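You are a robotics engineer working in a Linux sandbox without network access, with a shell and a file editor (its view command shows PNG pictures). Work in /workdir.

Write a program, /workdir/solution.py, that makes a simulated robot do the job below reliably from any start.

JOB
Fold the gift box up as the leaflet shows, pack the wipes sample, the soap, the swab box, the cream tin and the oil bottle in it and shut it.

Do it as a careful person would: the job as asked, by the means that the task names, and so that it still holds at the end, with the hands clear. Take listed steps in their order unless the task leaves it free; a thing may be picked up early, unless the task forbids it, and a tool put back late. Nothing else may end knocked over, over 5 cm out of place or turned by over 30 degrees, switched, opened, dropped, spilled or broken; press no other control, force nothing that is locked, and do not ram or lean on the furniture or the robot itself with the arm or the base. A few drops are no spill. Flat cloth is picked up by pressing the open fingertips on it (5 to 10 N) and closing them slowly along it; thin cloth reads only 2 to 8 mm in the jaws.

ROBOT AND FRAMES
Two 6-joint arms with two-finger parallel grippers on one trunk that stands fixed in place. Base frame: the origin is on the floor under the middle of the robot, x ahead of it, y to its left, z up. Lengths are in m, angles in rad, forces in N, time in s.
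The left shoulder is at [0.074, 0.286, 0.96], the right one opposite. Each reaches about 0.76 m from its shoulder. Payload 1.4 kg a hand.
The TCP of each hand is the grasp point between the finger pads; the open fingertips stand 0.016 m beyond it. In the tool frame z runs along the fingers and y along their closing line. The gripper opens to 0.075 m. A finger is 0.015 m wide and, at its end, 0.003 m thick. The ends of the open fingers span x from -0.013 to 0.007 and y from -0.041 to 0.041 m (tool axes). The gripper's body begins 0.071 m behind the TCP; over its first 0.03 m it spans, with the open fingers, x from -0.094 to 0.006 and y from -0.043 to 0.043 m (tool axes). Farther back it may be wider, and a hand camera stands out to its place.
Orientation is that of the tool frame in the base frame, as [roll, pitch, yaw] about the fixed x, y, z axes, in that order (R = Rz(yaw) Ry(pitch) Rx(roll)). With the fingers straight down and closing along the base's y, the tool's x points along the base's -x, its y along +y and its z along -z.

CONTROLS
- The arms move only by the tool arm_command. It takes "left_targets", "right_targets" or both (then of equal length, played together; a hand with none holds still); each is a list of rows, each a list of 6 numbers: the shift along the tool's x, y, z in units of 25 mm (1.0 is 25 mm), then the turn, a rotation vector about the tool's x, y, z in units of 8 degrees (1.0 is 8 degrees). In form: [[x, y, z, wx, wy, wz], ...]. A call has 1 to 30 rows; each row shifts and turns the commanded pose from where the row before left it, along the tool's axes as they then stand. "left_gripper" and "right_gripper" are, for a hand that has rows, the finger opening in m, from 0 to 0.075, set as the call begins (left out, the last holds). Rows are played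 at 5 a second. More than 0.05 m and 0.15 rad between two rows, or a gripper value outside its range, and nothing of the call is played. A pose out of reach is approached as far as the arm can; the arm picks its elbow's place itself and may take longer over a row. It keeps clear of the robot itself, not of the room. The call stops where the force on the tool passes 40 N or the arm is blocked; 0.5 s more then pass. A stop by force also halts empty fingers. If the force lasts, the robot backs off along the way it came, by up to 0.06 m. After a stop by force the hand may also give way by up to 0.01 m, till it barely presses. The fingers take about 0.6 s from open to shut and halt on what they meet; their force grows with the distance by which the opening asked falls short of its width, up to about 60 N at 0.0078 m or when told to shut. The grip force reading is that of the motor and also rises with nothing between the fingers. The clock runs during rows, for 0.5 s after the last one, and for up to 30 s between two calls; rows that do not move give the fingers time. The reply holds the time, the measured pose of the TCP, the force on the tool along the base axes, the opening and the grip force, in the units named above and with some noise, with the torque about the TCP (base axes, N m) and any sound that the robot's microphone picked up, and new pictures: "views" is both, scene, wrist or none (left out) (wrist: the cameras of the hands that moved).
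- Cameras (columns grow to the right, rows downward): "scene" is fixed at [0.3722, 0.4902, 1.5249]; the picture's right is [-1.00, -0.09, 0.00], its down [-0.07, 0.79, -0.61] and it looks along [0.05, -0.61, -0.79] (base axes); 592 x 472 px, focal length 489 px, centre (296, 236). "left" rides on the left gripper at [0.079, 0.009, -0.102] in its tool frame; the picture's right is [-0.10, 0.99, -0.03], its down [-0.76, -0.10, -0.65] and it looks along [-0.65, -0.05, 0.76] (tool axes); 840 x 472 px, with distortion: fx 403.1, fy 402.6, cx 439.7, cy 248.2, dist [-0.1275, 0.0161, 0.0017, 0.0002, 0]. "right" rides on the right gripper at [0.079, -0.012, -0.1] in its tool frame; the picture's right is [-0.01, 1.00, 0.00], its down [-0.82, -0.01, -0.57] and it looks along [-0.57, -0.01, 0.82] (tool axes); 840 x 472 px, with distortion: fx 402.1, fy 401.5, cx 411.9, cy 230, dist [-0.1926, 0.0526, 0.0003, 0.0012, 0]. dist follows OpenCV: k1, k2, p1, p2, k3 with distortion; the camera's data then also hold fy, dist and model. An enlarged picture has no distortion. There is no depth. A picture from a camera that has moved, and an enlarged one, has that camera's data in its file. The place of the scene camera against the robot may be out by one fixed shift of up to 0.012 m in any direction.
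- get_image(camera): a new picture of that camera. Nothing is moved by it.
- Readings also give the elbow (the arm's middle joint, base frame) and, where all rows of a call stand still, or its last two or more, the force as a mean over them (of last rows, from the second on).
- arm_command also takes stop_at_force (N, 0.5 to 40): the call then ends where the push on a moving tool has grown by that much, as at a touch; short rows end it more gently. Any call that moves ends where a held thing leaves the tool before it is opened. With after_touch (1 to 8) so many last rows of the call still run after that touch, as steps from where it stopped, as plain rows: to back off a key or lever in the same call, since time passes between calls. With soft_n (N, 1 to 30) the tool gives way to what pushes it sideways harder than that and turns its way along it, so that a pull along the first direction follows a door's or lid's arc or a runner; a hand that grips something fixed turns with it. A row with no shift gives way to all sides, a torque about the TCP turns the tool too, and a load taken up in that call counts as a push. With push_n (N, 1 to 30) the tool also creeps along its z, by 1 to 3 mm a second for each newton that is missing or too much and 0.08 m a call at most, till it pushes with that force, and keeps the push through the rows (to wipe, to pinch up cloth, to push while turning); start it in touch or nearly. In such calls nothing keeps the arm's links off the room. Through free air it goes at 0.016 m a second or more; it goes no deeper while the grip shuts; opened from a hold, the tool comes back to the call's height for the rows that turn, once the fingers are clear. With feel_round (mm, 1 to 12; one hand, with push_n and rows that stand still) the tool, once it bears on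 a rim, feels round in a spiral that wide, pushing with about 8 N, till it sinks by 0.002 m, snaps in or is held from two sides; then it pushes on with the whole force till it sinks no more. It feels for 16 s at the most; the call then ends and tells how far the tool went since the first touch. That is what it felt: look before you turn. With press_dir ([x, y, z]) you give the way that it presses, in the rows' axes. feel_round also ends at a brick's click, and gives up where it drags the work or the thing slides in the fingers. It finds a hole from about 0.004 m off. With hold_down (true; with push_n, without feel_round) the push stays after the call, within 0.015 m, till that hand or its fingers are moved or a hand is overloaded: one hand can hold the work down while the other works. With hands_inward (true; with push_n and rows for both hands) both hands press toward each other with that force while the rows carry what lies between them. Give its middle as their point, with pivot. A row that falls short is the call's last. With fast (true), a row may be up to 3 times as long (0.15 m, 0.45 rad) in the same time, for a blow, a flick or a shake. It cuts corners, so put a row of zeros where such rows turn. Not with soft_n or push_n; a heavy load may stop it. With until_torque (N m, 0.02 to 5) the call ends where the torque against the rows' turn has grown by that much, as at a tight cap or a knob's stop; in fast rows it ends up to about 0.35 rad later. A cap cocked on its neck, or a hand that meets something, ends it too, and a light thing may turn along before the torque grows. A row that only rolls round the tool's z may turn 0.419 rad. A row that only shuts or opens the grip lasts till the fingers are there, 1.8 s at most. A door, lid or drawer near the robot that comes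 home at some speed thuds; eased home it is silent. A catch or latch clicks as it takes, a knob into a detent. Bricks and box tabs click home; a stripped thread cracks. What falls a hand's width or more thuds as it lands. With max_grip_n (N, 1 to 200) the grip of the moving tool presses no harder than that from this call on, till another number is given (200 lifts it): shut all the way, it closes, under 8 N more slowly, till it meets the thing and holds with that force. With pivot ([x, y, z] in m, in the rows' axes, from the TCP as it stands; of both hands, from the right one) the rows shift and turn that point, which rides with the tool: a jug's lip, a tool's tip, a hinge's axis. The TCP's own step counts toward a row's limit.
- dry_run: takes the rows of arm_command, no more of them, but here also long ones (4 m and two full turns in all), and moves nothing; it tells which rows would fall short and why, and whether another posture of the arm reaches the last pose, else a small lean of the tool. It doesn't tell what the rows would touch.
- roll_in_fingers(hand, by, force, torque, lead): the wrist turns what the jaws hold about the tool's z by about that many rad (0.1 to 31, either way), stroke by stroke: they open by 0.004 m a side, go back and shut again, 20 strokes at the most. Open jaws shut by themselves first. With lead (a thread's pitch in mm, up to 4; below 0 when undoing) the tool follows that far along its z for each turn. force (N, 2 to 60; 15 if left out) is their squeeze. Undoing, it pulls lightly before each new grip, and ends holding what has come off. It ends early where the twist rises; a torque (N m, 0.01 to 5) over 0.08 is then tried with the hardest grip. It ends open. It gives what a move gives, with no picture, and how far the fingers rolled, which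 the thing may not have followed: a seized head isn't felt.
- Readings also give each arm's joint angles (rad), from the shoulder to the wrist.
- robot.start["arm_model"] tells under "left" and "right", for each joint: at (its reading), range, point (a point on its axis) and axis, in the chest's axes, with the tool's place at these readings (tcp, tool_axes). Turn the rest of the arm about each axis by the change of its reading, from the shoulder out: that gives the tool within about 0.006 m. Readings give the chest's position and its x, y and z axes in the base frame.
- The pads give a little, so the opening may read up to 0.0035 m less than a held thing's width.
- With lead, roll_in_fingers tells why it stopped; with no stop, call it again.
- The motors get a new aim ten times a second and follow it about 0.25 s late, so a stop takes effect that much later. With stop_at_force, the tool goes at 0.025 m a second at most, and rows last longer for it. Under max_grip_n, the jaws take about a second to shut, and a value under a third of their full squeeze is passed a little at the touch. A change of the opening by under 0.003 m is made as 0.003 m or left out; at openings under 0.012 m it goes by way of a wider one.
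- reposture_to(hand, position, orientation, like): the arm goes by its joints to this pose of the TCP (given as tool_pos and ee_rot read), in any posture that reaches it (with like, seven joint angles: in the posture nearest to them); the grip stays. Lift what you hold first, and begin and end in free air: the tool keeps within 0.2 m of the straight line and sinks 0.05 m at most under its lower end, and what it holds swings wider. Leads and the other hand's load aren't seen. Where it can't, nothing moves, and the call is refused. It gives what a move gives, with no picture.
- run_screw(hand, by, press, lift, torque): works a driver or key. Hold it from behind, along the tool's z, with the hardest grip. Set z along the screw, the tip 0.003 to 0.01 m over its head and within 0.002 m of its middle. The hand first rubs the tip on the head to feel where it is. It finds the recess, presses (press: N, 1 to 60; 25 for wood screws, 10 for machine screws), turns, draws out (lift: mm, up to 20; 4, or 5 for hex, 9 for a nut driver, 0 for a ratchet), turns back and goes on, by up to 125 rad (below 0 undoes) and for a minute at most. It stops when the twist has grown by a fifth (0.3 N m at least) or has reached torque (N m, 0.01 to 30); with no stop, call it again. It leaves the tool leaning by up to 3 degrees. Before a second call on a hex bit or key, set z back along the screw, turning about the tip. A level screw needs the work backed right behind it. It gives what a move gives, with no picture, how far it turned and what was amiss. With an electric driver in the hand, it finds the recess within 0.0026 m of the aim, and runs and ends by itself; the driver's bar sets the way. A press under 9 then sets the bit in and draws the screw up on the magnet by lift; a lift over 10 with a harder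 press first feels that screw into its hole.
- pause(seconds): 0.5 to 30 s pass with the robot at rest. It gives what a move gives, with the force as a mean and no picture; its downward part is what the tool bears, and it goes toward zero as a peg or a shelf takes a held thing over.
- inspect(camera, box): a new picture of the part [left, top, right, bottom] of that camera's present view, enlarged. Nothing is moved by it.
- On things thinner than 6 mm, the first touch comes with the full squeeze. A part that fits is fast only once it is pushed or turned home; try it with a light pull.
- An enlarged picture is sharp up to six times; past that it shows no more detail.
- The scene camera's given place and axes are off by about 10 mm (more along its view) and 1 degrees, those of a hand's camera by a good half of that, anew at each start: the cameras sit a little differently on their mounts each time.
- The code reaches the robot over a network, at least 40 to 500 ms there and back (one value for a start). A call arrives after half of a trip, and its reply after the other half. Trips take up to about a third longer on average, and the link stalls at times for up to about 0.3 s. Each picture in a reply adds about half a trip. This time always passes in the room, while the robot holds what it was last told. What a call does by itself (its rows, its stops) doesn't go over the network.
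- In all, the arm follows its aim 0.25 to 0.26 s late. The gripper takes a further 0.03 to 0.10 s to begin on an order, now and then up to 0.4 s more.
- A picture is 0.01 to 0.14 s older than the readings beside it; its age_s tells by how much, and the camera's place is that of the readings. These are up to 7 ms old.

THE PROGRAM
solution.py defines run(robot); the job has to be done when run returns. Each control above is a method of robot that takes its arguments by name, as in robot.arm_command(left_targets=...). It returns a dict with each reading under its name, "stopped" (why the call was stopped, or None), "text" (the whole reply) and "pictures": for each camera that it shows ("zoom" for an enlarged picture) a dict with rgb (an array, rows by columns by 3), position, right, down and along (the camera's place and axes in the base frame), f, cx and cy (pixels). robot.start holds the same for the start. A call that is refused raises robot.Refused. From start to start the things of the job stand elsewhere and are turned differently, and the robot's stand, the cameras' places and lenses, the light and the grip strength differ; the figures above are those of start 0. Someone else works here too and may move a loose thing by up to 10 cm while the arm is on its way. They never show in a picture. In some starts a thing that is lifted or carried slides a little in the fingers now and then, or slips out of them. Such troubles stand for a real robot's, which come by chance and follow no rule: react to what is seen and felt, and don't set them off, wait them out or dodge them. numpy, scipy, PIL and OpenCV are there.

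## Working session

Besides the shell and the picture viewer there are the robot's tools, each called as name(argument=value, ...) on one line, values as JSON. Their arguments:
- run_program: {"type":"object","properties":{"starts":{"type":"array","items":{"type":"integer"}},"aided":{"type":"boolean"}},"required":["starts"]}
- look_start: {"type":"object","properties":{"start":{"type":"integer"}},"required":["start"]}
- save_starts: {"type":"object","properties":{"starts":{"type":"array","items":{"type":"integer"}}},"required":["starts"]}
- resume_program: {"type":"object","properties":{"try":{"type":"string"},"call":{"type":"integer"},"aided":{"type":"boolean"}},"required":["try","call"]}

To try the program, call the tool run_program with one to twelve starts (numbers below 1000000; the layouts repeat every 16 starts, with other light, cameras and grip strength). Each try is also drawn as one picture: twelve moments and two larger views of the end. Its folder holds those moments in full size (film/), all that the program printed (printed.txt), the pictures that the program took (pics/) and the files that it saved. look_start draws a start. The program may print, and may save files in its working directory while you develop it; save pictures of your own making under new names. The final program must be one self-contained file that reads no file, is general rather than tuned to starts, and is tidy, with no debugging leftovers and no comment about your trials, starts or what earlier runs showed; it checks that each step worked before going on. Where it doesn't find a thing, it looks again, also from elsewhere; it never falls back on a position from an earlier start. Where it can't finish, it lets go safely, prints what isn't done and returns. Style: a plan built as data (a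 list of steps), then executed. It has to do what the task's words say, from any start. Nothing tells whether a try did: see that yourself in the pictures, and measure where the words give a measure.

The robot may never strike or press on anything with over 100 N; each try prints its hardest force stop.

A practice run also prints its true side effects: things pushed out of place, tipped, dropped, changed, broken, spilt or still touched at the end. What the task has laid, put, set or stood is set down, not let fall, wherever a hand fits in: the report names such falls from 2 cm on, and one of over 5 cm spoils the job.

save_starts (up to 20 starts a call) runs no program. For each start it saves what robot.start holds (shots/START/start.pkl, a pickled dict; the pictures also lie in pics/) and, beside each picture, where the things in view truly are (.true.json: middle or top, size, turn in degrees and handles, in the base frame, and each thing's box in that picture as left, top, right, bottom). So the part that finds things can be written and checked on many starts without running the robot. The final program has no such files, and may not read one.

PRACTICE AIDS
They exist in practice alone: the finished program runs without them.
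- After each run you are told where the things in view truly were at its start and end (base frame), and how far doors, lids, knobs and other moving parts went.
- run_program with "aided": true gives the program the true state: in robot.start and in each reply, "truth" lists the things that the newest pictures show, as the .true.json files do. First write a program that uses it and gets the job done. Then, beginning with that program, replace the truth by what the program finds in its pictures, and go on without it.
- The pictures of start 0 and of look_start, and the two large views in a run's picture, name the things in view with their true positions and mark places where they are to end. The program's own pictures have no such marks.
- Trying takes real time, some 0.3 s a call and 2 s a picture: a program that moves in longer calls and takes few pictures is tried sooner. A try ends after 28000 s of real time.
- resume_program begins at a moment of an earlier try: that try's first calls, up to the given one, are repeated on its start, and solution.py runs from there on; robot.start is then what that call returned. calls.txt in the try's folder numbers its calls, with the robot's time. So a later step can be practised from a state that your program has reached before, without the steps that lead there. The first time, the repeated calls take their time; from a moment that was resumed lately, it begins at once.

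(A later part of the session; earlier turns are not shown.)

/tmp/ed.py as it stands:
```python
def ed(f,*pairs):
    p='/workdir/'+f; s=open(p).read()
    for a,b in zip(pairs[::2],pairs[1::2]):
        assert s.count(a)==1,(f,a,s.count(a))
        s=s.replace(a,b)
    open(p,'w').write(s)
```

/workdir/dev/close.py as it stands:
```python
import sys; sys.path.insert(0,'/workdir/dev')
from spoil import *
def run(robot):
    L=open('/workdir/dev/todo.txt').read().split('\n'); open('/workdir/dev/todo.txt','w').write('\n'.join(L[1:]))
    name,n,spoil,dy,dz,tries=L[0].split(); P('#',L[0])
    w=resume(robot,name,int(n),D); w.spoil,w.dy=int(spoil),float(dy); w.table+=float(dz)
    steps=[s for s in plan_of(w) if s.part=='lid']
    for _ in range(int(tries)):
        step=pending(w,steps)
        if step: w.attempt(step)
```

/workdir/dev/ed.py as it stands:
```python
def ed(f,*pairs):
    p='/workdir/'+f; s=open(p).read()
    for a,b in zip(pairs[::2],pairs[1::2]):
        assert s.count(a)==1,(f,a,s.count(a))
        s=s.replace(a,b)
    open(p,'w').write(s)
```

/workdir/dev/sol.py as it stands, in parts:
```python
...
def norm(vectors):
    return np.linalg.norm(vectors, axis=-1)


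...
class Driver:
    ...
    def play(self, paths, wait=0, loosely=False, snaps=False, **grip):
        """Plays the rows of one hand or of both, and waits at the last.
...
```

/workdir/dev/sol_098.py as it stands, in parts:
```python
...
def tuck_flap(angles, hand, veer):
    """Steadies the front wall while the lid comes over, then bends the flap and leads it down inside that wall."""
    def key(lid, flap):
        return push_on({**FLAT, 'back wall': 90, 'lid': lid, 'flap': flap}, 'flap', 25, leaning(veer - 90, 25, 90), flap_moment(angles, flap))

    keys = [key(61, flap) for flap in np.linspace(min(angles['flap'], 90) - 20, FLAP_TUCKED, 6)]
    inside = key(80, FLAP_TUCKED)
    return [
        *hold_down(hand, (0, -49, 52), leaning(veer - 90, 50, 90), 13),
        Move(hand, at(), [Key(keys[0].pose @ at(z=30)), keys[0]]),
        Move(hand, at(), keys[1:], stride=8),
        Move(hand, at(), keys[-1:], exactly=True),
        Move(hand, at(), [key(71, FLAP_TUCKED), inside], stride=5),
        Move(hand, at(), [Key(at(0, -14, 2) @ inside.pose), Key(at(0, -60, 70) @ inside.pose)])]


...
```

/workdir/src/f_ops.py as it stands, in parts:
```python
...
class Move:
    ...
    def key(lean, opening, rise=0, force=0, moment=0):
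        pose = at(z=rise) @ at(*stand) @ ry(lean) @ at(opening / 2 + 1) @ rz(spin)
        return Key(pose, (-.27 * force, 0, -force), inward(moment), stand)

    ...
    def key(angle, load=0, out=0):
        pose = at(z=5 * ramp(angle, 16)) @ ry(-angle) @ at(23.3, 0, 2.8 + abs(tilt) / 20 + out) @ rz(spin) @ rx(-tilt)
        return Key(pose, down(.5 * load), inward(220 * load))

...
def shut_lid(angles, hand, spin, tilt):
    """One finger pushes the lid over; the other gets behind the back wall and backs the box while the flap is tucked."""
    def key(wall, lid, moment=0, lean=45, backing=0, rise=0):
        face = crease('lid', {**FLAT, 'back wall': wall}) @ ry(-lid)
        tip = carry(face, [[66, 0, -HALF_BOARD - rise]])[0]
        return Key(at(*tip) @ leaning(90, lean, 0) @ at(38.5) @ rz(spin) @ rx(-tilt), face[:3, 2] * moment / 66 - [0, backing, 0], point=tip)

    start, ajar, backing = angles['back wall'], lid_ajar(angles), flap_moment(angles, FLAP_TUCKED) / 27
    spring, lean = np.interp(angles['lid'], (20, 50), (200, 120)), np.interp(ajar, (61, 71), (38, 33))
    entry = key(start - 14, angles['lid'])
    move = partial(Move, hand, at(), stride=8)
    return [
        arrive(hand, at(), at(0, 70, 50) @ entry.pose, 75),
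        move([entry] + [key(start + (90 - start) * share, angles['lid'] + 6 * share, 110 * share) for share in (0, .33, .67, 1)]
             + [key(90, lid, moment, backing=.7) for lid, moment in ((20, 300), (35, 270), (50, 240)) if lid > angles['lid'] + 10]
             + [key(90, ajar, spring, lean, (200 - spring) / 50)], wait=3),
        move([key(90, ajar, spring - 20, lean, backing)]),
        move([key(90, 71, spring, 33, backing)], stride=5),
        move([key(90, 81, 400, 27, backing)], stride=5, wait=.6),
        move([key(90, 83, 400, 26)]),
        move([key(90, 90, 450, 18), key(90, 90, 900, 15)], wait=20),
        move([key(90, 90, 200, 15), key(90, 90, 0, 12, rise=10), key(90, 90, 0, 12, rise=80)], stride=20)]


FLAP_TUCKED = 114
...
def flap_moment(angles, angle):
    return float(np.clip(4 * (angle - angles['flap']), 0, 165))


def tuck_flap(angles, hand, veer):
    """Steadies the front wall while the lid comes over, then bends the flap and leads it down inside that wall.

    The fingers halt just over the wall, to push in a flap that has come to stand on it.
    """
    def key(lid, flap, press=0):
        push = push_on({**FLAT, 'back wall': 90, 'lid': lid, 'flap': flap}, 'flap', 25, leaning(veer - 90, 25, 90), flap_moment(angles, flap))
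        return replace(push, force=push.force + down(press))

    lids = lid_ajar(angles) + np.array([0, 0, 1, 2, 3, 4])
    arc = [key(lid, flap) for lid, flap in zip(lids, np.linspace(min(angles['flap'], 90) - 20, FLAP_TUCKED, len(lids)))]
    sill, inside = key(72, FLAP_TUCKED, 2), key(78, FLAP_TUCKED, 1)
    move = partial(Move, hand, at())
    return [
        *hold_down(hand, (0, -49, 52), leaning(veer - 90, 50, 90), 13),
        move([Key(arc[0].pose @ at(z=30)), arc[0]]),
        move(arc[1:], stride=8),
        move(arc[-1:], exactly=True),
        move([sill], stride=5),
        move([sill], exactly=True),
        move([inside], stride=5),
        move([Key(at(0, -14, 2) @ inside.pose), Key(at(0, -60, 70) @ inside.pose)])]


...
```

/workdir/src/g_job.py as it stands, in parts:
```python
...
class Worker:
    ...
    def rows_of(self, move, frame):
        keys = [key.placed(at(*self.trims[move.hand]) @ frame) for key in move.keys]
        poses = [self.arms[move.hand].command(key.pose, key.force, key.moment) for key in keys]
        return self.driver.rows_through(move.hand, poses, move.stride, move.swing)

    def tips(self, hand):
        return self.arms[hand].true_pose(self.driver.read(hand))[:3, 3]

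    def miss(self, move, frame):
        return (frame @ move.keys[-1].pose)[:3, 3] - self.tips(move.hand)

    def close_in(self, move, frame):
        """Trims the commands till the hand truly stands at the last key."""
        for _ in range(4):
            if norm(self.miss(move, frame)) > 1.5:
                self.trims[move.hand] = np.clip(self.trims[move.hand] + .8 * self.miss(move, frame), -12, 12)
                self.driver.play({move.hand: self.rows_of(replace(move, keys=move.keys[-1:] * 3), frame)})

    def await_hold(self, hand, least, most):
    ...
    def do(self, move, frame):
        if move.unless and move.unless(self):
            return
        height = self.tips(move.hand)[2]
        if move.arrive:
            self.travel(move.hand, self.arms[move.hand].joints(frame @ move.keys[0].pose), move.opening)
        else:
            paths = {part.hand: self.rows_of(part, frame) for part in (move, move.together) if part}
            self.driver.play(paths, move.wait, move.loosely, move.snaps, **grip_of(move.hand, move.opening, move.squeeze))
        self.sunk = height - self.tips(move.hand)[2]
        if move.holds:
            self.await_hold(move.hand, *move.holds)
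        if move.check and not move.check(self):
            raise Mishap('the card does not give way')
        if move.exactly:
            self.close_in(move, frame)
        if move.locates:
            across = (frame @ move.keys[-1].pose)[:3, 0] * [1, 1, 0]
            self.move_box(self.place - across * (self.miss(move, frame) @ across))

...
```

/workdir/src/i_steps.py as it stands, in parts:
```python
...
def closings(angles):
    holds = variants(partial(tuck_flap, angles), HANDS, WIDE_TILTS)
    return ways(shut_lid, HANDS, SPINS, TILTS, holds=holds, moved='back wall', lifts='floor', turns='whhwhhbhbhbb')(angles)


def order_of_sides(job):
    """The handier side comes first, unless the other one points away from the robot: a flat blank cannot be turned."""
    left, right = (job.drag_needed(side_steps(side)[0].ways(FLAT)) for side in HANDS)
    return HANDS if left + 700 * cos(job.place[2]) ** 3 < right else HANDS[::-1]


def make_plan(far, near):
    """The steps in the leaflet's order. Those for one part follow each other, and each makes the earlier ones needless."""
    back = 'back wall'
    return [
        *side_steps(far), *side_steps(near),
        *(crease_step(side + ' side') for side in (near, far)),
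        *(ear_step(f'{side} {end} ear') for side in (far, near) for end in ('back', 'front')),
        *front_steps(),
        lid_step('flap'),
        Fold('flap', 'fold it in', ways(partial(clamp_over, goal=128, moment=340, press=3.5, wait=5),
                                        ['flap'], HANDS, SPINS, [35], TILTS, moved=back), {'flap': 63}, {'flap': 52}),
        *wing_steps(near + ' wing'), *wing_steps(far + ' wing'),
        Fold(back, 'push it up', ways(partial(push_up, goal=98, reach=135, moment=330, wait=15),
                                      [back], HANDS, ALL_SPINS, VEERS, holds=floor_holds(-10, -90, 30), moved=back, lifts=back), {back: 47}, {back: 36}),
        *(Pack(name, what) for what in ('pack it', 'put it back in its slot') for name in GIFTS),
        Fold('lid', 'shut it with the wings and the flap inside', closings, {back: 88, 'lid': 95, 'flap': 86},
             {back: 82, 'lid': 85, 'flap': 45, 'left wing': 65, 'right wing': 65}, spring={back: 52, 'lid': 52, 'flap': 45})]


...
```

resume_program(try="104_start144", call=822, aided=true)

```text
start 144: the program ran to its end; ended at 2139 s after 121 calls; force stops 0; side effects: none; picture: runs/106_start144/film.png
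truly, at the start (base frame, m): gift box middle [0.414, 0.071, 0.747], turned -87.0 degrees; wipes sample middle [0.337, -0.27, 0.756], turned 70.0 degrees; gift box inside top [0.416, 0.071, 0.748], turned -87.0 degrees; soap middle [0.511, -0.357, 0.755], turned 128.0 degrees; swab box middle [0.572, -0.136, 0.754], turned 70.0 degrees; cream tin middle [0.36, -0.189, 0.754], turned 3.0 degrees; oil bottle middle [0.437, -0.3, 0.754], turned 75.0 degrees; gift box inner wall middle [0.276, 0.064, 0.747], turned to 0.0 degrees (shut 90.0, open 0.0); gift box wall top middle [0.301, 0.065, 0.747], turned to 0.0 degrees (shut 90.0, open 0.0); gift box front wall middle [0.327, 0.067, 0.747], turned to -0.1 degrees (shut 90.0, open 0.0); gift box right front ear middle [0.332, -0.077, 0.747], turned to -0.0 degrees (shut 90.0, open 0.0); gift box left front ear middle [0.318, 0.21, 0.747], turned to -0.0 degrees (shut 90.0, open 0.0); gift box right side middle [0.421, -0.073, 0.747], turned to -0.0 degrees (shut 90.0, open 0.0); gift box left side middle [0.407, 0.215, 0.747], turned to -0.0 degrees (shut 90.0, open 0.0); gift box back wall middle [0.501, 0.075, 0.747], turned to -0.0 degrees (shut 90.0, open 0.0); gift box right back ear middle [0.507, -0.069, 0.747], turned to 0.0 degrees (shut 90.0, open 0.0)
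truly, at the end (base frame, m): gift box middle [0.456, -0.064, 0.746], turned 31.0 degrees; gift box wall top middle [0.488, -0.116, 0.792], turned to 87.5 degrees (shut 90.0, open 0.0); gift box lid flap middle [0.483, -0.109, 0.778], turned to 88.4 degrees (shut 90.0, open 0.0); gift box front wall middle [0.489, -0.119, 0.769], turned to 89.3 degrees (shut 90.0, open 0.0); gift box inner wall middle [0.486, -0.113, 0.77], turned to 91.6 degrees (shut 90.0, open 0.0); gift box lid middle [0.452, -0.058, 0.794], turned to 90.7 degrees (shut 90.0, open 0.0); gift box leaflet middle [0.763, -0.145, 0.878], turned -105.0 degrees; gift box right lid wing middle [0.553, -0.001, 0.777], turned to 93.9 degrees (shut 90.0, open 0.0); gift box right side middle [0.56, -0.001, 0.769], turned to 89.7 degrees (shut 90.0, open 0.0); gift box left lid wing middle [0.355, -0.122, 0.777], turned to 92.4 degrees (shut 90.0, open 0.0); gift box left side middle [0.352, -0.128, 0.769], turned to 89.8 degrees (shut 90.0, open 0.0); gift box back wall middle [0.422, -0.009, 0.769], turned to 87.0 degrees (shut 90.0, open 0.0); tub nozzle middle [0.424, 0.392, 0.758], turned -145.0 degrees
truly, parts that move: gift box inner wall turns from 90 (shut) to 0 (open) degrees: 0 at the start, 0 to 91.7 on the way, 91.6 at the end; gift box wall top turns from 90 (shut) to 0 (open) degrees: 0 at the start, 0 to 87.5 on the way, 87.5 at the end; gift box front wall turns from 90 (shut) to 0 (open) degrees: -0.1 at the start, -0.1 to 90.3 on the way, 89.3 at the end; gift box right front ear turns from 90 (shut) to 0 (open) degrees: -0 at the start, -0 to -0 on the way, -0 at the end; gift box left front ear turns from 90 (shut) to 0 (open) degrees: -0 at the start, -0 to 89.6 on the way, 89.6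 at the end; gift box right side turns from 90 (shut) to 0 (open) degrees: -0 at the start, -0 to 89.7 on the way, 89.7 at the end; gift box left side turns from 90 (shut) to 0 (open) degrees: -0 at the start, -0 to 89.8 on the way, 89.8 at the end; gift box back wall turns from 90 (shut) to 0 (open) degrees: -0 at the start, -0 to 90.7 on the way, 87 at the end
```

```bash
cd /workdir; ls runs | tail -3; dev/cl 105 106
```

```text
104_start151
105_start144
106_start144
# 104_start144 822 0 0 0 1
M slide right [412,-20,61] -> [432,-20,41] 3s
3 r d[-4,3,-1] F[0,0,-1] ls=90 [422,-8,746,44,0]
4 r d[-1,1,-3] F[0,0,0]
look 835 2 0.82  err [1,-2,0] 
3 l d[3,-1,3] F[-1,-4,-4] bw=91 lid=59
4 r d[0,2,-4] F[0,-1,0] flap=61
5 r d[1,0,5] F[-1,0,0]
6 l d[3,-3,0] F[1,-7,-2] bw=85 lid=69 flap=117 [424,-10,746,43,0]
6 r d[-1,6,4] F[0,6,-2]
7 r d[0,3,-1] F[1,3,-1] flap=112
8 l d[4,-4,5] F[0,-8,-4] bw=89 flap=117
8 r d[-3,3,-4] F[2,2,1]
9 r d[-4,3,-2] F[-1,3,2] flap=118
10 l d[5,-10,10] F[0,-7,-8] bw=90 lid=72 flap=126 [428,-15,746,42,0]
10 r d[-4,1,4] F[0,4,3]
11 l d[5,0,-9] F[0,2,-2] bw=87 lid=95 flap=84
11 r d[1,-17,8] F[3,-3,-1]
look 872 2 0.91  err [1,2,0] flap=-14
S 822-872 lid shut [432,-19,42] bw=90 lid=94 flap=69
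# 104_start144 822 1 0 0 3
M slide right [412,-20,61] -> [412,-20,31] 3s
3 r d[-1,-1,0] F[1,1,-1] [411,-9,747,32,0]
4 r d[-1,2,-3] F[0,0,0]
look 835 2 0.84  err [1,-2,0] 
3 l d[1,0,2] F[0,-3,-4] bw=91 lid=59
4 r d[0,2,-5] F[-1,1,1]
5 r d[1,-1,4] F[-1,0,0]
6 l d[6,-16,9] F[-1,-1,-1] lid=53 flap=68 [423,-22,746,30,0]
6 r d[-11,33,2] F[0,2,0]
7 r d[-11,33,2] F[0,1,0]
8 l d[6,-18,12] F[0,-2,-2] lid=60
8 r d[-11,32,4] F[0,1,-1]
9 r d[-11,32,4] F[0,0,-1]
10 l d[8,-22,6] F[1,-1,-3] lid=74 flap=64 [426,-25,746,30,0]
10 r d[-9,35,8] F[0,0,0]
11 l d[9,-11,-1] F[0,0,-5] lid=82 flap=56
11 r d[0,1,2] F[2,-3,0]
look 864 2 0.69  err [0,1,0]
S 822-864 lid shut [428,-31,29] bw=55 lid=48 flap=52 FAILED
3 l d[-2,0,0] F[0,-1,-1] bw=87 lid=66
4 r d[-1,3,-4] F[0,0,1]
5 r d[2,-1,5] F[0,0,0]
6 l d[0,-6,5] F[-1,-4,-1] bw=83 flap=139 [431,-33,746,30,0]
6 r d[-7,17,-2] F[0,4,0]
7 r d[-5,8,0] F[1,2,1] flap=128 [434,-35,746,30,0]
8 l d[2,-13,14] F[0,-3,-2] [438,-40,746,30,0]
8 r d[-5,6,2] F[1,1,-1]
9 r d[-4,6,0] F[0,2,-1]
10 l d[3,-18,14] F[0,-4,-6] bw=85 lid=73 flap=136 [440,-42,746,30,0]
10 r d[-3,5,0] F[0,3,3]
11 l d[5,-9,3] F[0,0,-5] lid=79 flap=72 [447,-50,746,31,0]
11 r d[4,-16,-4] F[0,-1,1]
look 899 2 0.71 UNSURE err [0,1,0]
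look 905 4 0.76  err [1,0,0]
S 864-905 lid shut [450,-57,31] bw=51 lid=54 flap=56 FAILED
3 l d[0,2,4] F[0,-3,-2] bw=89 lid=64 flap=60
4 r d[1,1,2] F[1,-2,0] bw=88 lid=65 flap=57 [448,-52,746,31,0]
5 r d[0,0,3] F[2,-1,0]
6 l d[0,-6,5] F[0,-5,-1] bw=84 lid=70 flap=140 [451,-58,746,31,0]
6 r d[-6,18,0] F[1,4,1]
7 r d[-4,10,0] F[1,2,0] lid=69 flap=131 [454,-60,746,31,0]
8 l d[2,-11,11] F[1,-3,0] [456,-63,746,31,0]
8 r d[-3,9,-1] F[0,2,0]
9 r d[-4,9,-1] F[2,2,0]
10 l d[3,-16,13] F[0,-5,-7] bw=85 lid=73 flap=134 [458,-66,746,31,0]
10 r d[-3,6,2] F[1,3,3]
11 l d[1,0,-9] F[1,0,-2] bw=87 lid=94 flap=86 [456,-64,746,31,0]
11 r d[5,-15,4] F[2,-2,0]
look 943 2 0.83  err [1,2,0] bw=6 lid=-7
S 905-943 lid shut [458,-69,31] bw=93 lid=84 flap=86 FAILED
```

```bash
cd /workdir
python - <<'E'
import sys; sys.path.insert(0,'dev')
from ed import ed
ed('src/f_ops.py',
'''        move([key(90, ajar, spring - 20, lean, backing)]),
        move([key(90, 71, spring, 33, backing)], stride=5),
        move([key(90, 81, 400, 27, backing)], stride=5, wait=.6),
''','''        move([key(90, ajar, spring - 20, lean, backing)], exactly=True),
        move([key(90, 71, spring + 30, 33, backing), key(90, 81, 320, 27, backing)], stride=5, wait=.6),
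''',
"0, 165))","0, 140))",
'''that wall.

    The fingers halt just over the wall, to push in a flap that has come to stand on it.
    """''','''that wall."""''',
"np.array([0, 0, 1, 2, 3, 4])","np.array([0, 0, 0, .5, 1, 1.5])",
"sill, inside = key(72, FLAP_TUCKED, 2), key(78, FLAP_TUCKED, 1)","inside = key(80, FLAP_TUCKED, 2)",
'''        move(arc[1:], stride=8),
        move(arc[-1:], exactly=True),
        move([sill], stride=5),
        move([sill], exactly=True),
        move([inside], stride=5),
''','''        move(arc[1:], stride=8, exactly=True),
        move([key(71, FLAP_TUCKED, 2), inside], stride=5, exactly=True),
''',"FLAP_TUCKED) / 27","FLAP_TUCKED) / 32")
ed('src/i_steps.py',"turns='whhwhhbhbhbb'","turns='whhwhhbbb'",
"{back: 82, 'lid': 85, 'flap': 45, 'left wing': 65, 'right wing': 65}, spring=","{back: 82, 'lid': 80, 'flap': 45, 'left wing': 65, 'right wing': 65}, lid_level, ",
'''def order_of_sides''','''def lid_level(job):
    return job.angles['back wall'] + job.angles['lid'] > 173


def order_of_sides''')
ed('src/g_job.py','''    def close_in(self, move, frame):
        """Trims the commands till the hand truly stands at the last key."""
        for _ in range(4):
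            if norm(self.miss(move, frame)) > 1.5:
                self.trims[move.hand] = np.clip(self.trims[move.hand] + .8 * self.miss(move, frame), -12, 12)
                self.driver.play({move.hand: self.rows_of(replace(move, keys=move.keys[-1:] * 3), frame)})
''','''    def close_in(self, moves, frame):
        """Trims the commands till each hand truly stands at the last key of its move."""
        for _ in range(4):
            amiss = [move for move in moves if norm(self.miss(move, frame)) > 1.5]
            for move in amiss:
                self.trims[move.hand] = np.clip(self.trims[move.hand] + .8 * self.miss(move, frame), -12, 12)
            if amiss:
                self.driver.play({move.hand: self.rows_of(replace(move, keys=move.keys[-1:] * 3), frame) for move in amiss})
''','''        height = self.tips(move.hand)[2]
''','''        height, parts = self.tips(move.hand)[2], [part for part in (move, move.together) if part]
''',"for part in (move, move.together) if part}","for part in parts}",
'''        if move.exactly:
            self.close_in(move, frame)
''','''        self.close_in([part for part in parts if part.exactly], frame)
''')
E
grep -n "close_in" src/*.py; dev/build
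sed -i 's/\\(\[3-9\]\\|1\[01\]\\) \[lr\]/[35-8] [lr]/; s/\\|^  look//' dev/cl; cat dev/cl
cat > dev/todo.txt <<'E'
104_start144 822 0 0 0 1
104_start144 822 1 0 0 3
E
```

```text
src/g_job.py:119:    def close_in(self, moves, frame):
src/g_job.py:151:        self.close_in([part for part in parts if part.exactly], frame)
#!/bin/bash
for r in "$@"; do grep -h "^[#STM]\| [35-8] [lr] " runs/${r}*/out.txt | cut -c1-130 | sed 's/ o[0-9.]* g[0-9]*//; s/ [0-9]deg//; s/ [lr][bf]e=[0-9]*//g; s/ [lr]w=[0-9]*//g; s/^ *[0-9]* //'; done
```

resume_program(try="104_start144", call=822, aided=true)

```text
start 144: the program ran to its end; ended at 1945 s after 48 calls; force stops 0; side effects: none; picture: runs/107_start144/film.png
truly, at the start (base frame, m): gift box middle [0.414, 0.071, 0.747], turned -87.0 degrees; wipes sample middle [0.337, -0.27, 0.756], turned 70.0 degrees; gift box inside top [0.416, 0.071, 0.748], turned -87.0 degrees; soap middle [0.511, -0.357, 0.755], turned 128.0 degrees; swab box middle [0.572, -0.136, 0.754], turned 70.0 degrees; cream tin middle [0.36, -0.189, 0.754], turned 3.0 degrees; oil bottle middle [0.437, -0.3, 0.754], turned 75.0 degrees; gift box inner wall middle [0.276, 0.064, 0.747], turned to 0.0 degrees (shut 90.0, open 0.0); gift box wall top middle [0.301, 0.065, 0.747], turned to 0.0 degrees (shut 90.0, open 0.0); gift box front wall middle [0.327, 0.067, 0.747], turned to -0.1 degrees (shut 90.0, open 0.0); gift box right front ear middle [0.332, -0.077, 0.747], turned to -0.0 degrees (shut 90.0, open 0.0); gift box left front ear middle [0.318, 0.21, 0.747], turned to -0.0 degrees (shut 90.0, open 0.0); gift box right side middle [0.421, -0.073, 0.747], turned to -0.0 degrees (shut 90.0, open 0.0); gift box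 left side middle [0.407, 0.215, 0.747], turned to -0.0 degrees (shut 90.0, open 0.0); gift box back wall middle [0.501, 0.075, 0.747], turned to -0.0 degrees (shut 90.0, open 0.0); gift box right back ear middle [0.507, -0.069, 0.747], turned to 0.0 degrees (shut 90.0, open 0.0)
truly, at the end (base frame, m): gift box middle [0.43, -0.009, 0.746], turned 43.0 degrees; gift box inside top [0.428, -0.008, 0.748], turned 43.0 degrees; gift box left front ear middle [0.402, -0.117, 0.769], turned to 89.6 degrees (shut 90.0, open 0.0); gift box left lid wing middle [0.341, -0.083, 0.771], turned to 95.8 degrees (shut 90.0, open 0.0); gift box left side middle [0.34, -0.091, 0.769], turned to 89.8 degrees (shut 90.0, open 0.0); gift box wall top middle [0.471, -0.054, 0.792], turned to 87.4 degrees (shut 90.0, open 0.0); gift box lid middle [0.425, -0.004, 0.788], turned to 95.7 degrees (shut 90.0, open 0.0); gift box left back ear middle [0.318, -0.029, 0.769], turned to 89.4 degrees (shut 90.0, open 0.0); gift box inner wall middle [0.468, -0.051, 0.77], turned to 91.7 degrees (shut 90.0, open 0.0); gift box front wall middle [0.473, -0.056, 0.769], turned to 89.3 degrees (shut 90.0, open 0.0); gift box lid flap middle [0.465, -0.048, 0.767], turned to 83.8 degrees (shut 90.0, open 0.0); gift box back wall middle [0.386, 0.039, 0.769], turned to 87.4 degrees (shut 90.0, open 0.0); gift box right front ear middle [0.539, 0.009, 0.769], turned to 89.6 degrees (shut 90.0, open 0.0); gift box right lid wing middle [0.511, 0.073, 0.771], turned to 95.4 degrees (shut 90.0, open 0.0); gift box right side middle [0.519, 0.073, 0.769], turned to 89.8 degrees (shut 90.0, open 0.0); tub nozzle middle [0.424, 0.392, 0.758], turned -145.0 degrees
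truly, parts that move: gift box inner wall turns from 90 (shut) to 0 (open) degrees: 0 at the start, 0 to 91.7 on the way, 91.7 at the end; gift box wall top turns from 90 (shut) to 0 (open) degrees: 0 at the start, 0 to 87.4 on the way, 87.4 at the end; gift box front wall turns from 90 (shut) to 0 (open) degrees: -0.1 at the start, -0.1 to 89.4 on the way, 89.3 at the end; gift box right front ear turns from 90 (shut) to 0 (open) degrees: -0 at the start, -0 to 89.6 on the way, 89.6 at the end; gift box left front ear turns from 90 (shut) to 0 (open) degrees: -0 at the start, -0 to 89.6 on the way, 89.6 at the end; gift box right side turns from 90 (shut) to 0 (open) degrees: -0 at the start, -0 to 89.8 on the way, 89.8 at the end; gift box left side turns from 90 (shut) to 0 (open) degrees: -0 at the start, -0 to 89.8 on the way, 89.8 at the end; gift box back wall turns from 90 (shut) to 0 (open) degrees: -0 at the start, -0 to 90.7 on the way, 87.4 at the end
```

resume_program(try="104_start144", call=822, aided=true)

```text
start 144: the program ran to its end; ended at 2028 s after 75 calls; force stops 0; side effects: none; picture: runs/108_start144/film.png
truly, at the start (base frame, m): gift box middle [0.414, 0.071, 0.747], turned -87.0 degrees; wipes sample middle [0.337, -0.27, 0.756], turned 70.0 degrees; gift box inside top [0.416, 0.071, 0.748], turned -87.0 degrees; soap middle [0.511, -0.357, 0.755], turned 128.0 degrees; swab box middle [0.572, -0.136, 0.754], turned 70.0 degrees; cream tin middle [0.36, -0.189, 0.754], turned 3.0 degrees; oil bottle middle [0.437, -0.3, 0.754], turned 75.0 degrees; gift box inner wall middle [0.276, 0.064, 0.747], turned to 0.0 degrees (shut 90.0, open 0.0); gift box wall top middle [0.301, 0.065, 0.747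], turned to 0.0 degrees (shut 90.0, open 0.0); gift box front wall middle [0.327, 0.067, 0.747], turned to -0.1 degrees (shut 90.0, open 0.0); gift box right front ear middle [0.332, -0.077, 0.747], turned to -0.0 degrees (shut 90.0, open 0.0); gift box left front ear middle [0.318, 0.21, 0.747], turned to -0.0 degrees (shut 90.0, open 0.0); gift box right side middle [0.421, -0.073, 0.747], turned to -0.0 degrees (shut 90.0, open 0.0); gift box left side middle [0.407, 0.215, 0.747], turned to -0.0 degrees (shut 90.0, open 0.0); gift box back wall middle [0.501, 0.075, 0.747], turned to -0.0 degrees (shut 90.0, open 0.0); gift box right back ear middle [0.507, -0.069, 0.747], turned to 0.0 degrees (shut 90.0, open 0.0)
truly, at the end (base frame, m): gift box middle [0.424, -0.022, 0.746], turned 30.0 degrees; gift box inside top [0.423, -0.02, 0.748], turned 30.0 degrees; gift box left front ear middle [0.374, -0.121, 0.769], turned to 89.6 degrees (shut 90.0, open 0.0); gift box wall top middle [0.454, -0.075, 0.792], turned to 87.5 degrees (shut 90.0, open 0.0); gift box front wall middle [0.456, -0.077, 0.769], turned to 89.3 degrees (shut 90.0, open 0.0); gift box inner wall middle [0.452, -0.071, 0.77], turned to 91.6 degrees (shut 90.0, open 0.0); gift box left side middle [0.319, -0.083, 0.769], turned to 89.8 degrees (shut 90.0, open 0.0); gift box left lid wing middle [0.321, -0.075, 0.771], turned to 94.9 degrees (shut 90.0, open 0.0); gift box lid flap middle [0.45, -0.067, 0.767], turned to 83.8 degrees (shut 90.0, open 0.0); gift box lid middle [0.42, -0.016, 0.788], turned to 95.7 degrees (shut 90.0, open 0.0); gift box left back ear middle [0.31, -0.017, 0.769], turned to 89.4 degrees (shut 90.0, open 0.0); gift box back wall middle [0.391, 0.035, 0.769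], turned to 87.4 degrees (shut 90.0, open 0.0); gift box right lid wing middle [0.521, 0.041, 0.771], turned to 94.9 degrees (shut 90.0, open 0.0); gift box right side middle [0.529, 0.039, 0.769], turned to 89.8 degrees (shut 90.0, open 0.0); gift box leaflet middle [0.763, -0.145, 0.878], turned -105.0 degrees; tub nozzle middle [0.424, 0.392, 0.758], turned -145.0 degrees
truly, parts that move: gift box inner wall turns from 90 (shut) to 0 (open) degrees: 0 at the start, 0 to 91.7 on the way, 91.6 at the end; gift box wall top turns from 90 (shut) to 0 (open) degrees: 0 at the start, 0 to 87.5 on the way, 87.5 at the end; gift box front wall turns from 90 (shut) to 0 (open) degrees: -0.1 at the start, -0.1 to 89.8 on the way, 89.3 at the end; gift box right front ear turns from 90 (shut) to 0 (open) degrees: -0 at the start, -0 to -0 on the way, -0 at the end; gift box left front ear turns from 90 (shut) to 0 (open) degrees: -0 at the start, -0 to 89.6 on the way, 89.6 at the end; gift box right side turns from 90 (shut) to 0 (open) degrees: -0 at the start, -0 to 89.8 on the way, 89.8 at the end; gift box left side turns from 90 (shut) to 0 (open) degrees: -0 at the start, -0 to 89.8 on the way, 89.8 at the end; gift box back wall turns from 90 (shut) to 0 (open) degrees: -0 at the start, -0 to 90.7 on the way, 87.4 at the end
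```

```bash
cd /workdir; dev/cl 107 108
```

```text
# 104_start144 822 0 0 0 1
M slide right [412,-20,61] -> [432,-20,41] 3s
3 r d[-2,-1,1] F[0,0,0] [429,-8,747,43,0]
3 l d[2,-2,3] F[0,-3,-4] bw=91 lid=59
5 r d[1,0,5] F[0,0,0]
6 l d[2,-1,0] F[-2,-5,-4] bw=84 lid=70 flap=105
6 r d[0,2,-1] F[1,4,-1]
7 l d[2,-2,5] F[-1,-5,-6] bw=88 lid=80 flap=111
7 r d[1,0,9] F[1,6,-8]
8 l d[2,1,-9] F[0,0,-3] lid=95 flap=85
8 r d[-1,-9,-9] F[1,0,0]
S 822-870 lid shut [435,-16,42] bw=87 lid=97 flap=51 rs=93
# 104_start144 822 1 0 0 3
M slide right [412,-20,61] -> [412,-20,31] 3s
3 r d[0,-2,0] F[0,1,-2] [411,-7,746,32,0]
3 l d[1,1,3] F[0,-3,-3] bw=91 lid=59
5 r d[1,0,4] F[-1,0,0]
6 l d[4,-5,2] F[0,0,-2] lid=53 [422,-17,746,30,0]
6 r d[-10,31,0] F[0,1,0]
7 l d[4,-6,-1] F[1,0,-3] lid=78
7 r d[-9,30,6] F[0,0,-1]
8 l d[5,-1,-4] F[0,0,-7] bw=88 lid=84 flap=50
8 r d[0,1,0] F[1,-1,2]
S 822-865 lid shut [423,-23,30] bw=56 lid=48 flap=49 FAILED
3 l d[0,-1,1] F[0,-1,-1] bw=85 lid=67
5 r d[1,0,5] F[-1,0,0]
6 l d[0,-2,2] F[0,-3,-2] bw=83 flap=110 [422,-20,746,30,0]
6 r d[-1,3,0] F[0,3,-1]
7 l d[1,-3,3] F[0,-4,-6] bw=86 lid=81 flap=121
7 r d[-1,3,7] F[2,3,-5]
8 l d[2,4,-11] F[0,0,-4] bw=87 lid=94 flap=85 [424,-22,746,30,0]
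8 r d[4,-13,-15] F[1,-1,0]
S 865-897 lid shut [426,-29,29] bw=87 lid=97 flap=63
```

```bash
cd /workdir && python - <<'E'
import sys; sys.path.insert(0,'dev')
from ed import ed
ed('src/f_ops.py',"key(90, 81, 320, 27, backing)], stride=5, wait=.6),","key(90, 81, 320, 27, backing)], stride=5, wait=.6, exactly=True),")
ed('src/i_steps.py',"'lid': 80, 'flap': 45,","'lid': 80, 'flap': 30,","'lid': 52, 'flap': 45}","'lid': 52, 'flap': 55}")
E
dev/build; sed -i 's/ \[35-8\] / [6-8] /; s/\[#STM\]/[#ST]/' dev/cl
cat > dev/todo.txt <<'E'
104_start144 822 0 5 3 2
104_start144 822 0 -5 -3 2
104_start144 822 1 5 3 3
104_start144 822 1 -5 -3 3
E
```

```text
(no output)
```

resume_program(try="104_start144", call=822, aided=true)

```text
start 144: the program ran to its end; ended at 1939 s after 47 calls; force stops 0; side effects: none; picture: runs/109_start144/film.png
truly, at the start (base frame, m): gift box middle [0.414, 0.071, 0.747], turned -87.0 degrees; wipes sample middle [0.337, -0.27, 0.756], turned 70.0 degrees; gift box inside top [0.416, 0.071, 0.748], turned -87.0 degrees; soap middle [0.511, -0.357, 0.755], turned 128.0 degrees; swab box middle [0.572, -0.136, 0.754], turned 70.0 degrees; cream tin middle [0.36, -0.189, 0.754], turned 3.0 degrees; oil bottle middle [0.437, -0.3, 0.754], turned 75.0 degrees; gift box inner wall middle [0.276, 0.064, 0.747], turned to 0.0 degrees (shut 90.0, open 0.0); gift box wall top middle [0.301, 0.065, 0.747], turned to 0.0 degrees (shut 90.0, open 0.0); gift box front wall middle [0.327, 0.067, 0.747], turned to -0.1 degrees (shut 90.0, open 0.0); gift box right front ear middle [0.332, -0.077, 0.747], turned to -0.0 degrees (shut 90.0, open 0.0); gift box left front ear middle [0.318, 0.21, 0.747], turned to -0.0 degrees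 (shut 90.0, open 0.0); gift box right side middle [0.421, -0.073, 0.747], turned to -0.0 degrees (shut 90.0, open 0.0); gift box left side middle [0.407, 0.215, 0.747], turned to -0.0 degrees (shut 90.0, open 0.0); gift box back wall middle [0.501, 0.075, 0.747], turned to -0.0 degrees (shut 90.0, open 0.0); gift box right back ear middle [0.507, -0.069, 0.747], turned to 0.0 degrees (shut 90.0, open 0.0)
truly, at the end (base frame, m): gift box middle [0.424, -0.006, 0.746], turned 43.0 degrees; gift box inside top [0.423, -0.004, 0.748], turned 43.0 degrees; gift box wall top middle [0.466, -0.051, 0.792], turned to 87.4 degrees (shut 90.0, open 0.0); gift box front wall middle [0.468, -0.053, 0.769], turned to 89.3 degrees (shut 90.0, open 0.0); gift box inner wall middle [0.463, -0.048, 0.77], turned to 91.7 degrees (shut 90.0, open 0.0); gift box lid flap middle [0.46, -0.044, 0.767], turned to 83.8 degrees (shut 90.0, open 0.0); gift box lid middle [0.42, 0.0, 0.788], turned to 95.7 degrees (shut 90.0, open 0.0); gift box left lid wing middle [0.336, -0.08, 0.771], turned to 95.6 degrees (shut 90.0, open 0.0); gift box left side middle [0.335, -0.088, 0.769], turned to 89.8 degrees (shut 90.0, open 0.0); gift box left back ear middle [0.312, -0.026, 0.769], turned to 89.4 degrees (shut 90.0, open 0.0); gift box leaflet middle [0.763, -0.145, 0.878], turned -105.0 degrees; gift box right lid wing middle [0.506, 0.076, 0.771], turned to 95.3 degrees (shut 90.0, open 0.0); gift box right side middle [0.514, 0.077, 0.769], turned to 89.8 degrees (shut 90.0, open 0.0); gift box back wall middle [0.38, 0.042, 0.769], turned to 87.4 degrees (shut 90.0, open 0.0)
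truly, parts that move: gift box inner wall turns from 90 (shut) to 0 (open) degrees: 0 at the start, 0 to 91.7 on the way, 91.7 at the end; gift box wall top turns from 90 (shut) to 0 (open) degrees: 0 at the start, 0 to 87.4 on the way, 87.4 at the end; gift box front wall turns from 90 (shut) to 0 (open) degrees: -0.1 at the start, -0.1 to 89.6 on the way, 89.3 at the end; gift box right front ear turns from 90 (shut) to 0 (open) degrees: -0 at the start, -0 to -0 on the way, -0 at the end; gift box left front ear turns from 90 (shut) to 0 (open) degrees: -0 at the start, -0 to 89.6 on the way, 89.6 at the end; gift box right side turns from 90 (shut) to 0 (open) degrees: -0 at the start, -0 to 89.8 on the way, 89.8 at the end; gift box left side turns from 90 (shut) to 0 (open) degrees: -0 at the start, -0 to 89.8 on the way, 89.8 at the end; gift box back wall turns from 90 (shut) to 0 (open) degrees: -0 at the start, -0 to 90.7 on the way, 87.4 at the end
```

resume_program(try="104_start144", call=822, aided=true)

```text
start 144: the program ran to its end; ended at 1966 s after 58 calls; force stops 0; side effects: none; picture: runs/110_start144/film.png
truly, at the start (base frame, m): gift box middle [0.414, 0.071, 0.747], turned -87.0 degrees; wipes sample middle [0.337, -0.27, 0.756], turned 70.0 degrees; gift box inside top [0.416, 0.071, 0.748], turned -87.0 degrees; soap middle [0.511, -0.357, 0.755], turned 128.0 degrees; swab box middle [0.572, -0.136, 0.754], turned 70.0 degrees; cream tin middle [0.36, -0.189, 0.754], turned 3.0 degrees; oil bottle middle [0.437, -0.3, 0.754], turned 75.0 degrees; gift box inner wall middle [0.276, 0.064, 0.747], turned to 0.0 degrees (shut 90.0, open 0.0); gift box wall top middle [0.301, 0.065, 0.747], turned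 to 0.0 degrees (shut 90.0, open 0.0); gift box front wall middle [0.327, 0.067, 0.747], turned to -0.1 degrees (shut 90.0, open 0.0); gift box right front ear middle [0.332, -0.077, 0.747], turned to -0.0 degrees (shut 90.0, open 0.0); gift box left front ear middle [0.318, 0.21, 0.747], turned to -0.0 degrees (shut 90.0, open 0.0); gift box right side middle [0.421, -0.073, 0.747], turned to -0.0 degrees (shut 90.0, open 0.0); gift box left side middle [0.407, 0.215, 0.747], turned to -0.0 degrees (shut 90.0, open 0.0); gift box back wall middle [0.501, 0.075, 0.747], turned to -0.0 degrees (shut 90.0, open 0.0); gift box right back ear middle [0.507, -0.069, 0.747], turned to 0.0 degrees (shut 90.0, open 0.0)
truly, at the end (base frame, m): gift box middle [0.436, -0.014, 0.746], turned 40.0 degrees; gift box inside top [0.435, -0.013, 0.748], turned 40.0 degrees; gift box left back ear middle [0.323, -0.029, 0.769], turned to 89.5 degrees (shut 90.0, open 0.0); gift box left lid wing middle [0.344, -0.085, 0.772], turned to 95.3 degrees (shut 90.0, open 0.0); gift box left side middle [0.343, -0.092, 0.769], turned to 89.7 degrees (shut 90.0, open 0.0); gift box lid middle [0.431, -0.009, 0.789], turned to 95.0 degrees (shut 90.0, open 0.0); gift box back wall middle [0.394, 0.036, 0.769], turned to 87.4 degrees (shut 90.0, open 0.0); gift box wall top middle [0.475, -0.061, 0.792], turned to 87.9 degrees (shut 90.0, open 0.0); gift box lid flap middle [0.47, -0.054, 0.768], turned to 83.9 degrees (shut 90.0, open 0.0); gift box front wall middle [0.477, -0.063, 0.769], turned to 89.4 degrees (shut 90.0, open 0.0); gift box inner wall middle [0.473, -0.058, 0.77], turned to 91.7 degrees (shut 90.0, open 0.0); gift box leaflet middle [0.763, -0.145, 0.878], turned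 -105.0 degrees; gift box right lid wing middle [0.521, 0.064, 0.772], turned to 95.0 degrees (shut 90.0, open 0.0); gift box right side middle [0.529, 0.064, 0.769], turned to 89.7 degrees (shut 90.0, open 0.0)
truly, parts that move: gift box inner wall turns from 90 (shut) to 0 (open) degrees: 0 at the start, 0 to 91.8 on the way, 91.7 at the end; gift box wall top turns from 90 (shut) to 0 (open) degrees: 0 at the start, 0 to 88.5 on the way, 87.9 at the end; gift box front wall turns from 90 (shut) to 0 (open) degrees: -0.1 at the start, -0.1 to 89.4 on the way, 89.4 at the end; gift box right front ear turns from 90 (shut) to 0 (open) degrees: -0 at the start, -0 to -0 on the way, -0 at the end; gift box left front ear turns from 90 (shut) to 0 (open) degrees: -0 at the start, -0 to 89.6 on the way, 89.6 at the end; gift box right side turns from 90 (shut) to 0 (open) degrees: -0 at the start, -0 to 89.7 on the way, 89.7 at the end; gift box left side turns from 90 (shut) to 0 (open) degrees: -0 at the start, -0 to 89.7 on the way, 89.7 at the end; gift box back wall turns from 90 (shut) to 0 (open) degrees: -0 at the start, -0 to 90.8 on the way, 87.4 at the end
```

resume_program(try="104_start144", call=822, aided=true)

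```text
start 144: the program ran to its end; ended at 2034 s after 79 calls; force stops 0; side effects: none; picture: runs/111_start144/film.png
truly, at the start (base frame, m): gift box middle [0.414, 0.071, 0.747], turned -87.0 degrees; wipes sample middle [0.337, -0.27, 0.756], turned 70.0 degrees; gift box inside top [0.416, 0.071, 0.748], turned -87.0 degrees; soap middle [0.511, -0.357, 0.755], turned 128.0 degrees; swab box middle [0.572, -0.136, 0.754], turned 70.0 degrees; cream tin middle [0.36, -0.189, 0.754], turned 3.0 degrees; oil bottle middle [0.437, -0.3, 0.754], turned 75.0 degrees; gift box inner wall middle [0.276, 0.064, 0.747], turned to 0.0 degrees (shut 90.0, open 0.0); gift box wall top middle [0.301, 0.065, 0.747], turned to 0.0 degrees (shut 90.0, open 0.0); gift box front wall middle [0.327, 0.067, 0.747], turned to -0.1 degrees (shut 90.0, open 0.0); gift box right front ear middle [0.332, -0.077, 0.747], turned to -0.0 degrees (shut 90.0, open 0.0); gift box left front ear middle [0.318, 0.21, 0.747], turned to -0.0 degrees (shut 90.0, open 0.0); gift box right side middle [0.421, -0.073, 0.747], turned to -0.0 degrees (shut 90.0, open 0.0); gift box left side middle [0.407, 0.215, 0.747], turned to -0.0 degrees (shut 90.0, open 0.0); gift box back wall middle [0.501, 0.075, 0.747], turned to -0.0 degrees (shut 90.0, open 0.0); gift box right back ear middle [0.507, -0.069, 0.747], turned to 0.0 degrees (shut 90.0, open 0.0)
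truly, at the end (base frame, m): gift box middle [0.416, -0.016, 0.746], turned 30.0 degrees; gift box inside top [0.415, -0.014, 0.748], turned 30.0 degrees; gift box left side middle [0.31, -0.076, 0.769], turned to 89.8 degrees (shut 90.0, open 0.0); gift box wall top middle [0.446, -0.068, 0.792], turned to 87.4 degrees (shut 90.0, open 0.0); gift box left lid wing middle [0.313, -0.069, 0.771], turned to 94.1 degrees (shut 90.0, open 0.0); gift box front wall middle [0.448, -0.071, 0.769], turned to 89.3 degrees (shut 90.0, open 0.0); gift box inner wall middle [0.444, -0.065, 0.77], turned to 91.7 degrees (shut 90.0, open 0.0); gift box lid flap middle [0.442, -0.061, 0.767], turned to 83.8 degrees (shut 90.0, open 0.0); gift box lid middle [0.412, -0.009, 0.788], turned to 95.7 degrees (shut 90.0, open 0.0); gift box back wall middle [0.383, 0.041, 0.769], turned to 87.4 degrees (shut 90.0, open 0.0); gift box right lid wing middle [0.513, 0.047, 0.771], turned to 94.4 degrees (shut 90.0, open 0.0); gift box right side middle [0.521, 0.045, 0.769], turned to 89.8 degrees (shut 90.0, open 0.0); gift box leaflet middle [0.763, -0.145, 0.878], turned -105.0 degrees; tub nozzle middle [0.424, 0.392, 0.758], turned -145.0 degrees
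truly, parts that move: gift box inner wall turns from 90 (shut) to 0 (open) degrees: 0 at the start, 0 to 91.7 on the way, 91.7 at the end; gift box wall top turns from 90 (shut) to 0 (open) degrees: 0 at the start, 0 to 87.4 on the way, 87.4 at the end; gift box front wall turns from 90 (shut) to 0 (open) degrees: -0.1 at the start, -0.1 to 89.6 on the way, 89.3 at the end; gift box right front ear turns from 90 (shut) to 0 (open) degrees: -0 at the start, -0 to -0 on the way, -0 at the end; gift box left front ear turns from 90 (shut) to 0 (open) degrees: -0 at the start, -0 to 89.6 on the way, 89.6 at the end; gift box right side turns from 90 (shut) to 0 (open) degrees: -0 at the start, -0 to 89.8 on the way, 89.8 at the end; gift box left side turns from 90 (shut) to 0 (open) degrees: -0 at the start, -0 to 89.8 on the way, 89.8 at the end; gift box back wall turns from 90 (shut) to 0 (open) degrees: -0 at the start, -0 to 90.7 on the way, 87.4 at the end
```

resume_program(try="104_start144", call=822, aided=true)

```text
start 144: the program ran to its end; ended at 2056 s after 85 calls; force stops 0; side effects: none; picture: runs/112_start144/film.png
truly, at the start (base frame, m): gift box middle [0.414, 0.071, 0.747], turned -87.0 degrees; wipes sample middle [0.337, -0.27, 0.756], turned 70.0 degrees; gift box inside top [0.416, 0.071, 0.748], turned -87.0 degrees; soap middle [0.511, -0.357, 0.755], turned 128.0 degrees; swab box middle [0.572, -0.136, 0.754], turned 70.0 degrees; cream tin middle [0.36, -0.189, 0.754], turned 3.0 degrees; oil bottle middle [0.437, -0.3, 0.754], turned 75.0 degrees; gift box inner wall middle [0.276, 0.064, 0.747], turned to 0.0 degrees (shut 90.0, open 0.0); gift box wall top middle [0.301, 0.065, 0.747], turned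 to 0.0 degrees (shut 90.0, open 0.0); gift box front wall middle [0.327, 0.067, 0.747], turned to -0.1 degrees (shut 90.0, open 0.0); gift box right front ear middle [0.332, -0.077, 0.747], turned to -0.0 degrees (shut 90.0, open 0.0); gift box left front ear middle [0.318, 0.21, 0.747], turned to -0.0 degrees (shut 90.0, open 0.0); gift box right side middle [0.421, -0.073, 0.747], turned to -0.0 degrees (shut 90.0, open 0.0); gift box left side middle [0.407, 0.215, 0.747], turned to -0.0 degrees (shut 90.0, open 0.0); gift box back wall middle [0.501, 0.075, 0.747], turned to -0.0 degrees (shut 90.0, open 0.0); gift box right back ear middle [0.507, -0.069, 0.747], turned to 0.0 degrees (shut 90.0, open 0.0)
truly, at the end (base frame, m): gift box middle [0.432, -0.05, 0.746], turned 31.0 degrees; gift box inside top [0.431, -0.049, 0.748], turned 31.0 degrees; gift box wall top middle [0.464, -0.102, 0.792], turned to 87.4 degrees (shut 90.0, open 0.0); gift box front wall middle [0.465, -0.105, 0.769], turned to 89.3 degrees (shut 90.0, open 0.0); gift box inner wall middle [0.462, -0.099, 0.77], turned to 91.6 degrees (shut 90.0, open 0.0); gift box lid flap middle [0.459, -0.095, 0.767], turned to 83.8 degrees (shut 90.0, open 0.0); gift box lid middle [0.428, -0.044, 0.788], turned to 95.7 degrees (shut 90.0, open 0.0); gift box left back ear middle [0.318, -0.048, 0.769], turned to 89.4 degrees (shut 90.0, open 0.0); gift box left lid wing middle [0.331, -0.106, 0.771], turned to 95.5 degrees (shut 90.0, open 0.0); gift box back wall middle [0.398, 0.005, 0.769], turned to 87.4 degrees (shut 90.0, open 0.0); gift box left side middle [0.328, -0.114, 0.769], turned to 89.8 degrees (shut 90.0, open 0.0); gift box right lid wing middle [0.528, 0.014, 0.771], turned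 to 95.1 degrees (shut 90.0, open 0.0); gift box right side middle [0.536, 0.013, 0.769], turned to 89.8 degrees (shut 90.0, open 0.0); gift box leaflet middle [0.763, -0.145, 0.878], turned -105.0 degrees
truly, parts that move: gift box inner wall turns from 90 (shut) to 0 (open) degrees: 0 at the start, 0 to 91.7 on the way, 91.6 at the end; gift box wall top turns from 90 (shut) to 0 (open) degrees: 0 at the start, 0 to 87.4 on the way, 87.4 at the end; gift box front wall turns from 90 (shut) to 0 (open) degrees: -0.1 at the start, -0.1 to 89.4 on the way, 89.3 at the end; gift box right front ear turns from 90 (shut) to 0 (open) degrees: -0 at the start, -0 to -0 on the way, -0 at the end; gift box left front ear turns from 90 (shut) to 0 (open) degrees: -0 at the start, -0 to 89.6 on the way, 89.6 at the end; gift box right side turns from 90 (shut) to 0 (open) degrees: -0 at the start, -0 to 89.8 on the way, 89.8 at the end; gift box left side turns from 90 (shut) to 0 (open) degrees: -0 at the start, -0 to 89.8 on the way, 89.8 at the end; gift box back wall turns from 90 (shut) to 0 (open) degrees: -0 at the start, -0 to 90.8 on the way, 87.4 at the end
```

```bash
cd /workdir; dev/cl 109 110 111 112
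```

```text
# 104_start144 822 0 5 3 2
6 l d[2,-1,-1] F[-1,-2,-1] bw=84 lid=69 flap=101 [426,-6,746,43,0]
6 r d[0,2,0] F[1,4,-2]
7 l d[0,-1,2] F[-1,-7,-9] bw=86 lid=82 flap=106 [424,-5,746,43,0]
7 r d[2,0,6] F[0,4,-5]
8 l d[1,1,-14] F[0,0,-3] bw=87 lid=96 flap=84
8 r d[-3,-11,-8] F[0,0,1]
S 822-869 lid shut [430,-11,42] bw=87 lid=96
# 104_start144 822 0 -5 -3 2
T   trouble: the box has been moved
S 822-848 lid shut [435,-12,42]  FAILED
6 l d[1,-1,-1] F[0,-4,-2] bw=85 lid=74 flap=100 [436,-13,746,41,0]
6 r d[1,0,-2] F[-1,6,-2]
7 l d[0,0,3] F[-1,-9,-10] bw=86 lid=86 flap=98 [434,-11,746,40,0]
7 r d[1,0,12] F[2,6,-7]
8 l d[1,-2,-9] F[1,-3,-10] bw=88 lid=95 flap=84 [436,-14,746,40,0]
8 r d[-4,-4,-9] F[-1,1,0]
S 848-880 lid shut [439,-17,40] bw=88 lid=95
# 104_start144 822 1 5 3 3
6 l d[2,-2,-1] F[0,0,0] lid=50 flap=64 [418,-18,746,30,0]
6 r d[-10,30,1] F[0,0,-1]
7 l d[2,-3,0] F[0,0,-3] lid=73
7 r d[-9,29,5] F[0,0,-1]
8 l d[4,4,-6] F[0,1,-5] bw=89 lid=82 flap=56
8 r d[0,0,3] F[-2,2,0]
S 822-869 lid shut [420,-23,30] bw=54 lid=48 flap=55 rs=92 FAILED
6 l d[2,-3,2] F[0,-1,-1] bw=82 flap=110 [419,-20,746,30,0]
6 r d[0,1,1] F[1,2,0]
7 l d[2,-3,1] F[0,-1,-4] bw=86 lid=80 flap=118 [418,-18,746,30,0]
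7 r d[1,1,4] F[2,3,-4]
8 l d[2,12,-14] F[0,3,-2] bw=87 lid=95 flap=85 [416,-16,746,30,0]
8 r d[6,-15,-12] F[0,-1,0]
S 869-901 lid shut [419,-21,29] fw=90 bw=88 lid=96 flap=65
# 104_start144 822 1 -5 -3 3
6 l d[4,-4,1] F[0,0,-1] lid=56 [429,-25,746,29,0]
6 r d[-9,32,0] F[-1,0,0]
7 l d[3,-5,0] F[0,0,-3] lid=80
7 r d[-9,31,4] F[0,0,0]
8 l d[4,0,-1] F[-1,0,-6] bw=88 lid=84 flap=50
8 r d[0,1,1] F[2,-1,0]
S 822-875 lid shut [429,-43,31] bw=52 lid=50 flap=52 FAILED
6 l d[1,-4,4] F[0,-2,-2] bw=84 lid=69 flap=112 [431,-47,746,31,0]
6 r d[1,0,1] F[0,3,-1]
7 l d[2,-4,6] F[1,-3,-6] bw=86 lid=80 flap=124
7 r d[-1,3,9] F[2,2,-6]
8 l d[1,5,-9] F[-1,1,-4] bw=87 lid=95 flap=85 [432,-50,746,31,0]
8 r d[6,-16,-12] F[0,0,0]
S 875-907 lid shut [435,-55,31] bw=88 lid=95 flap=64
```

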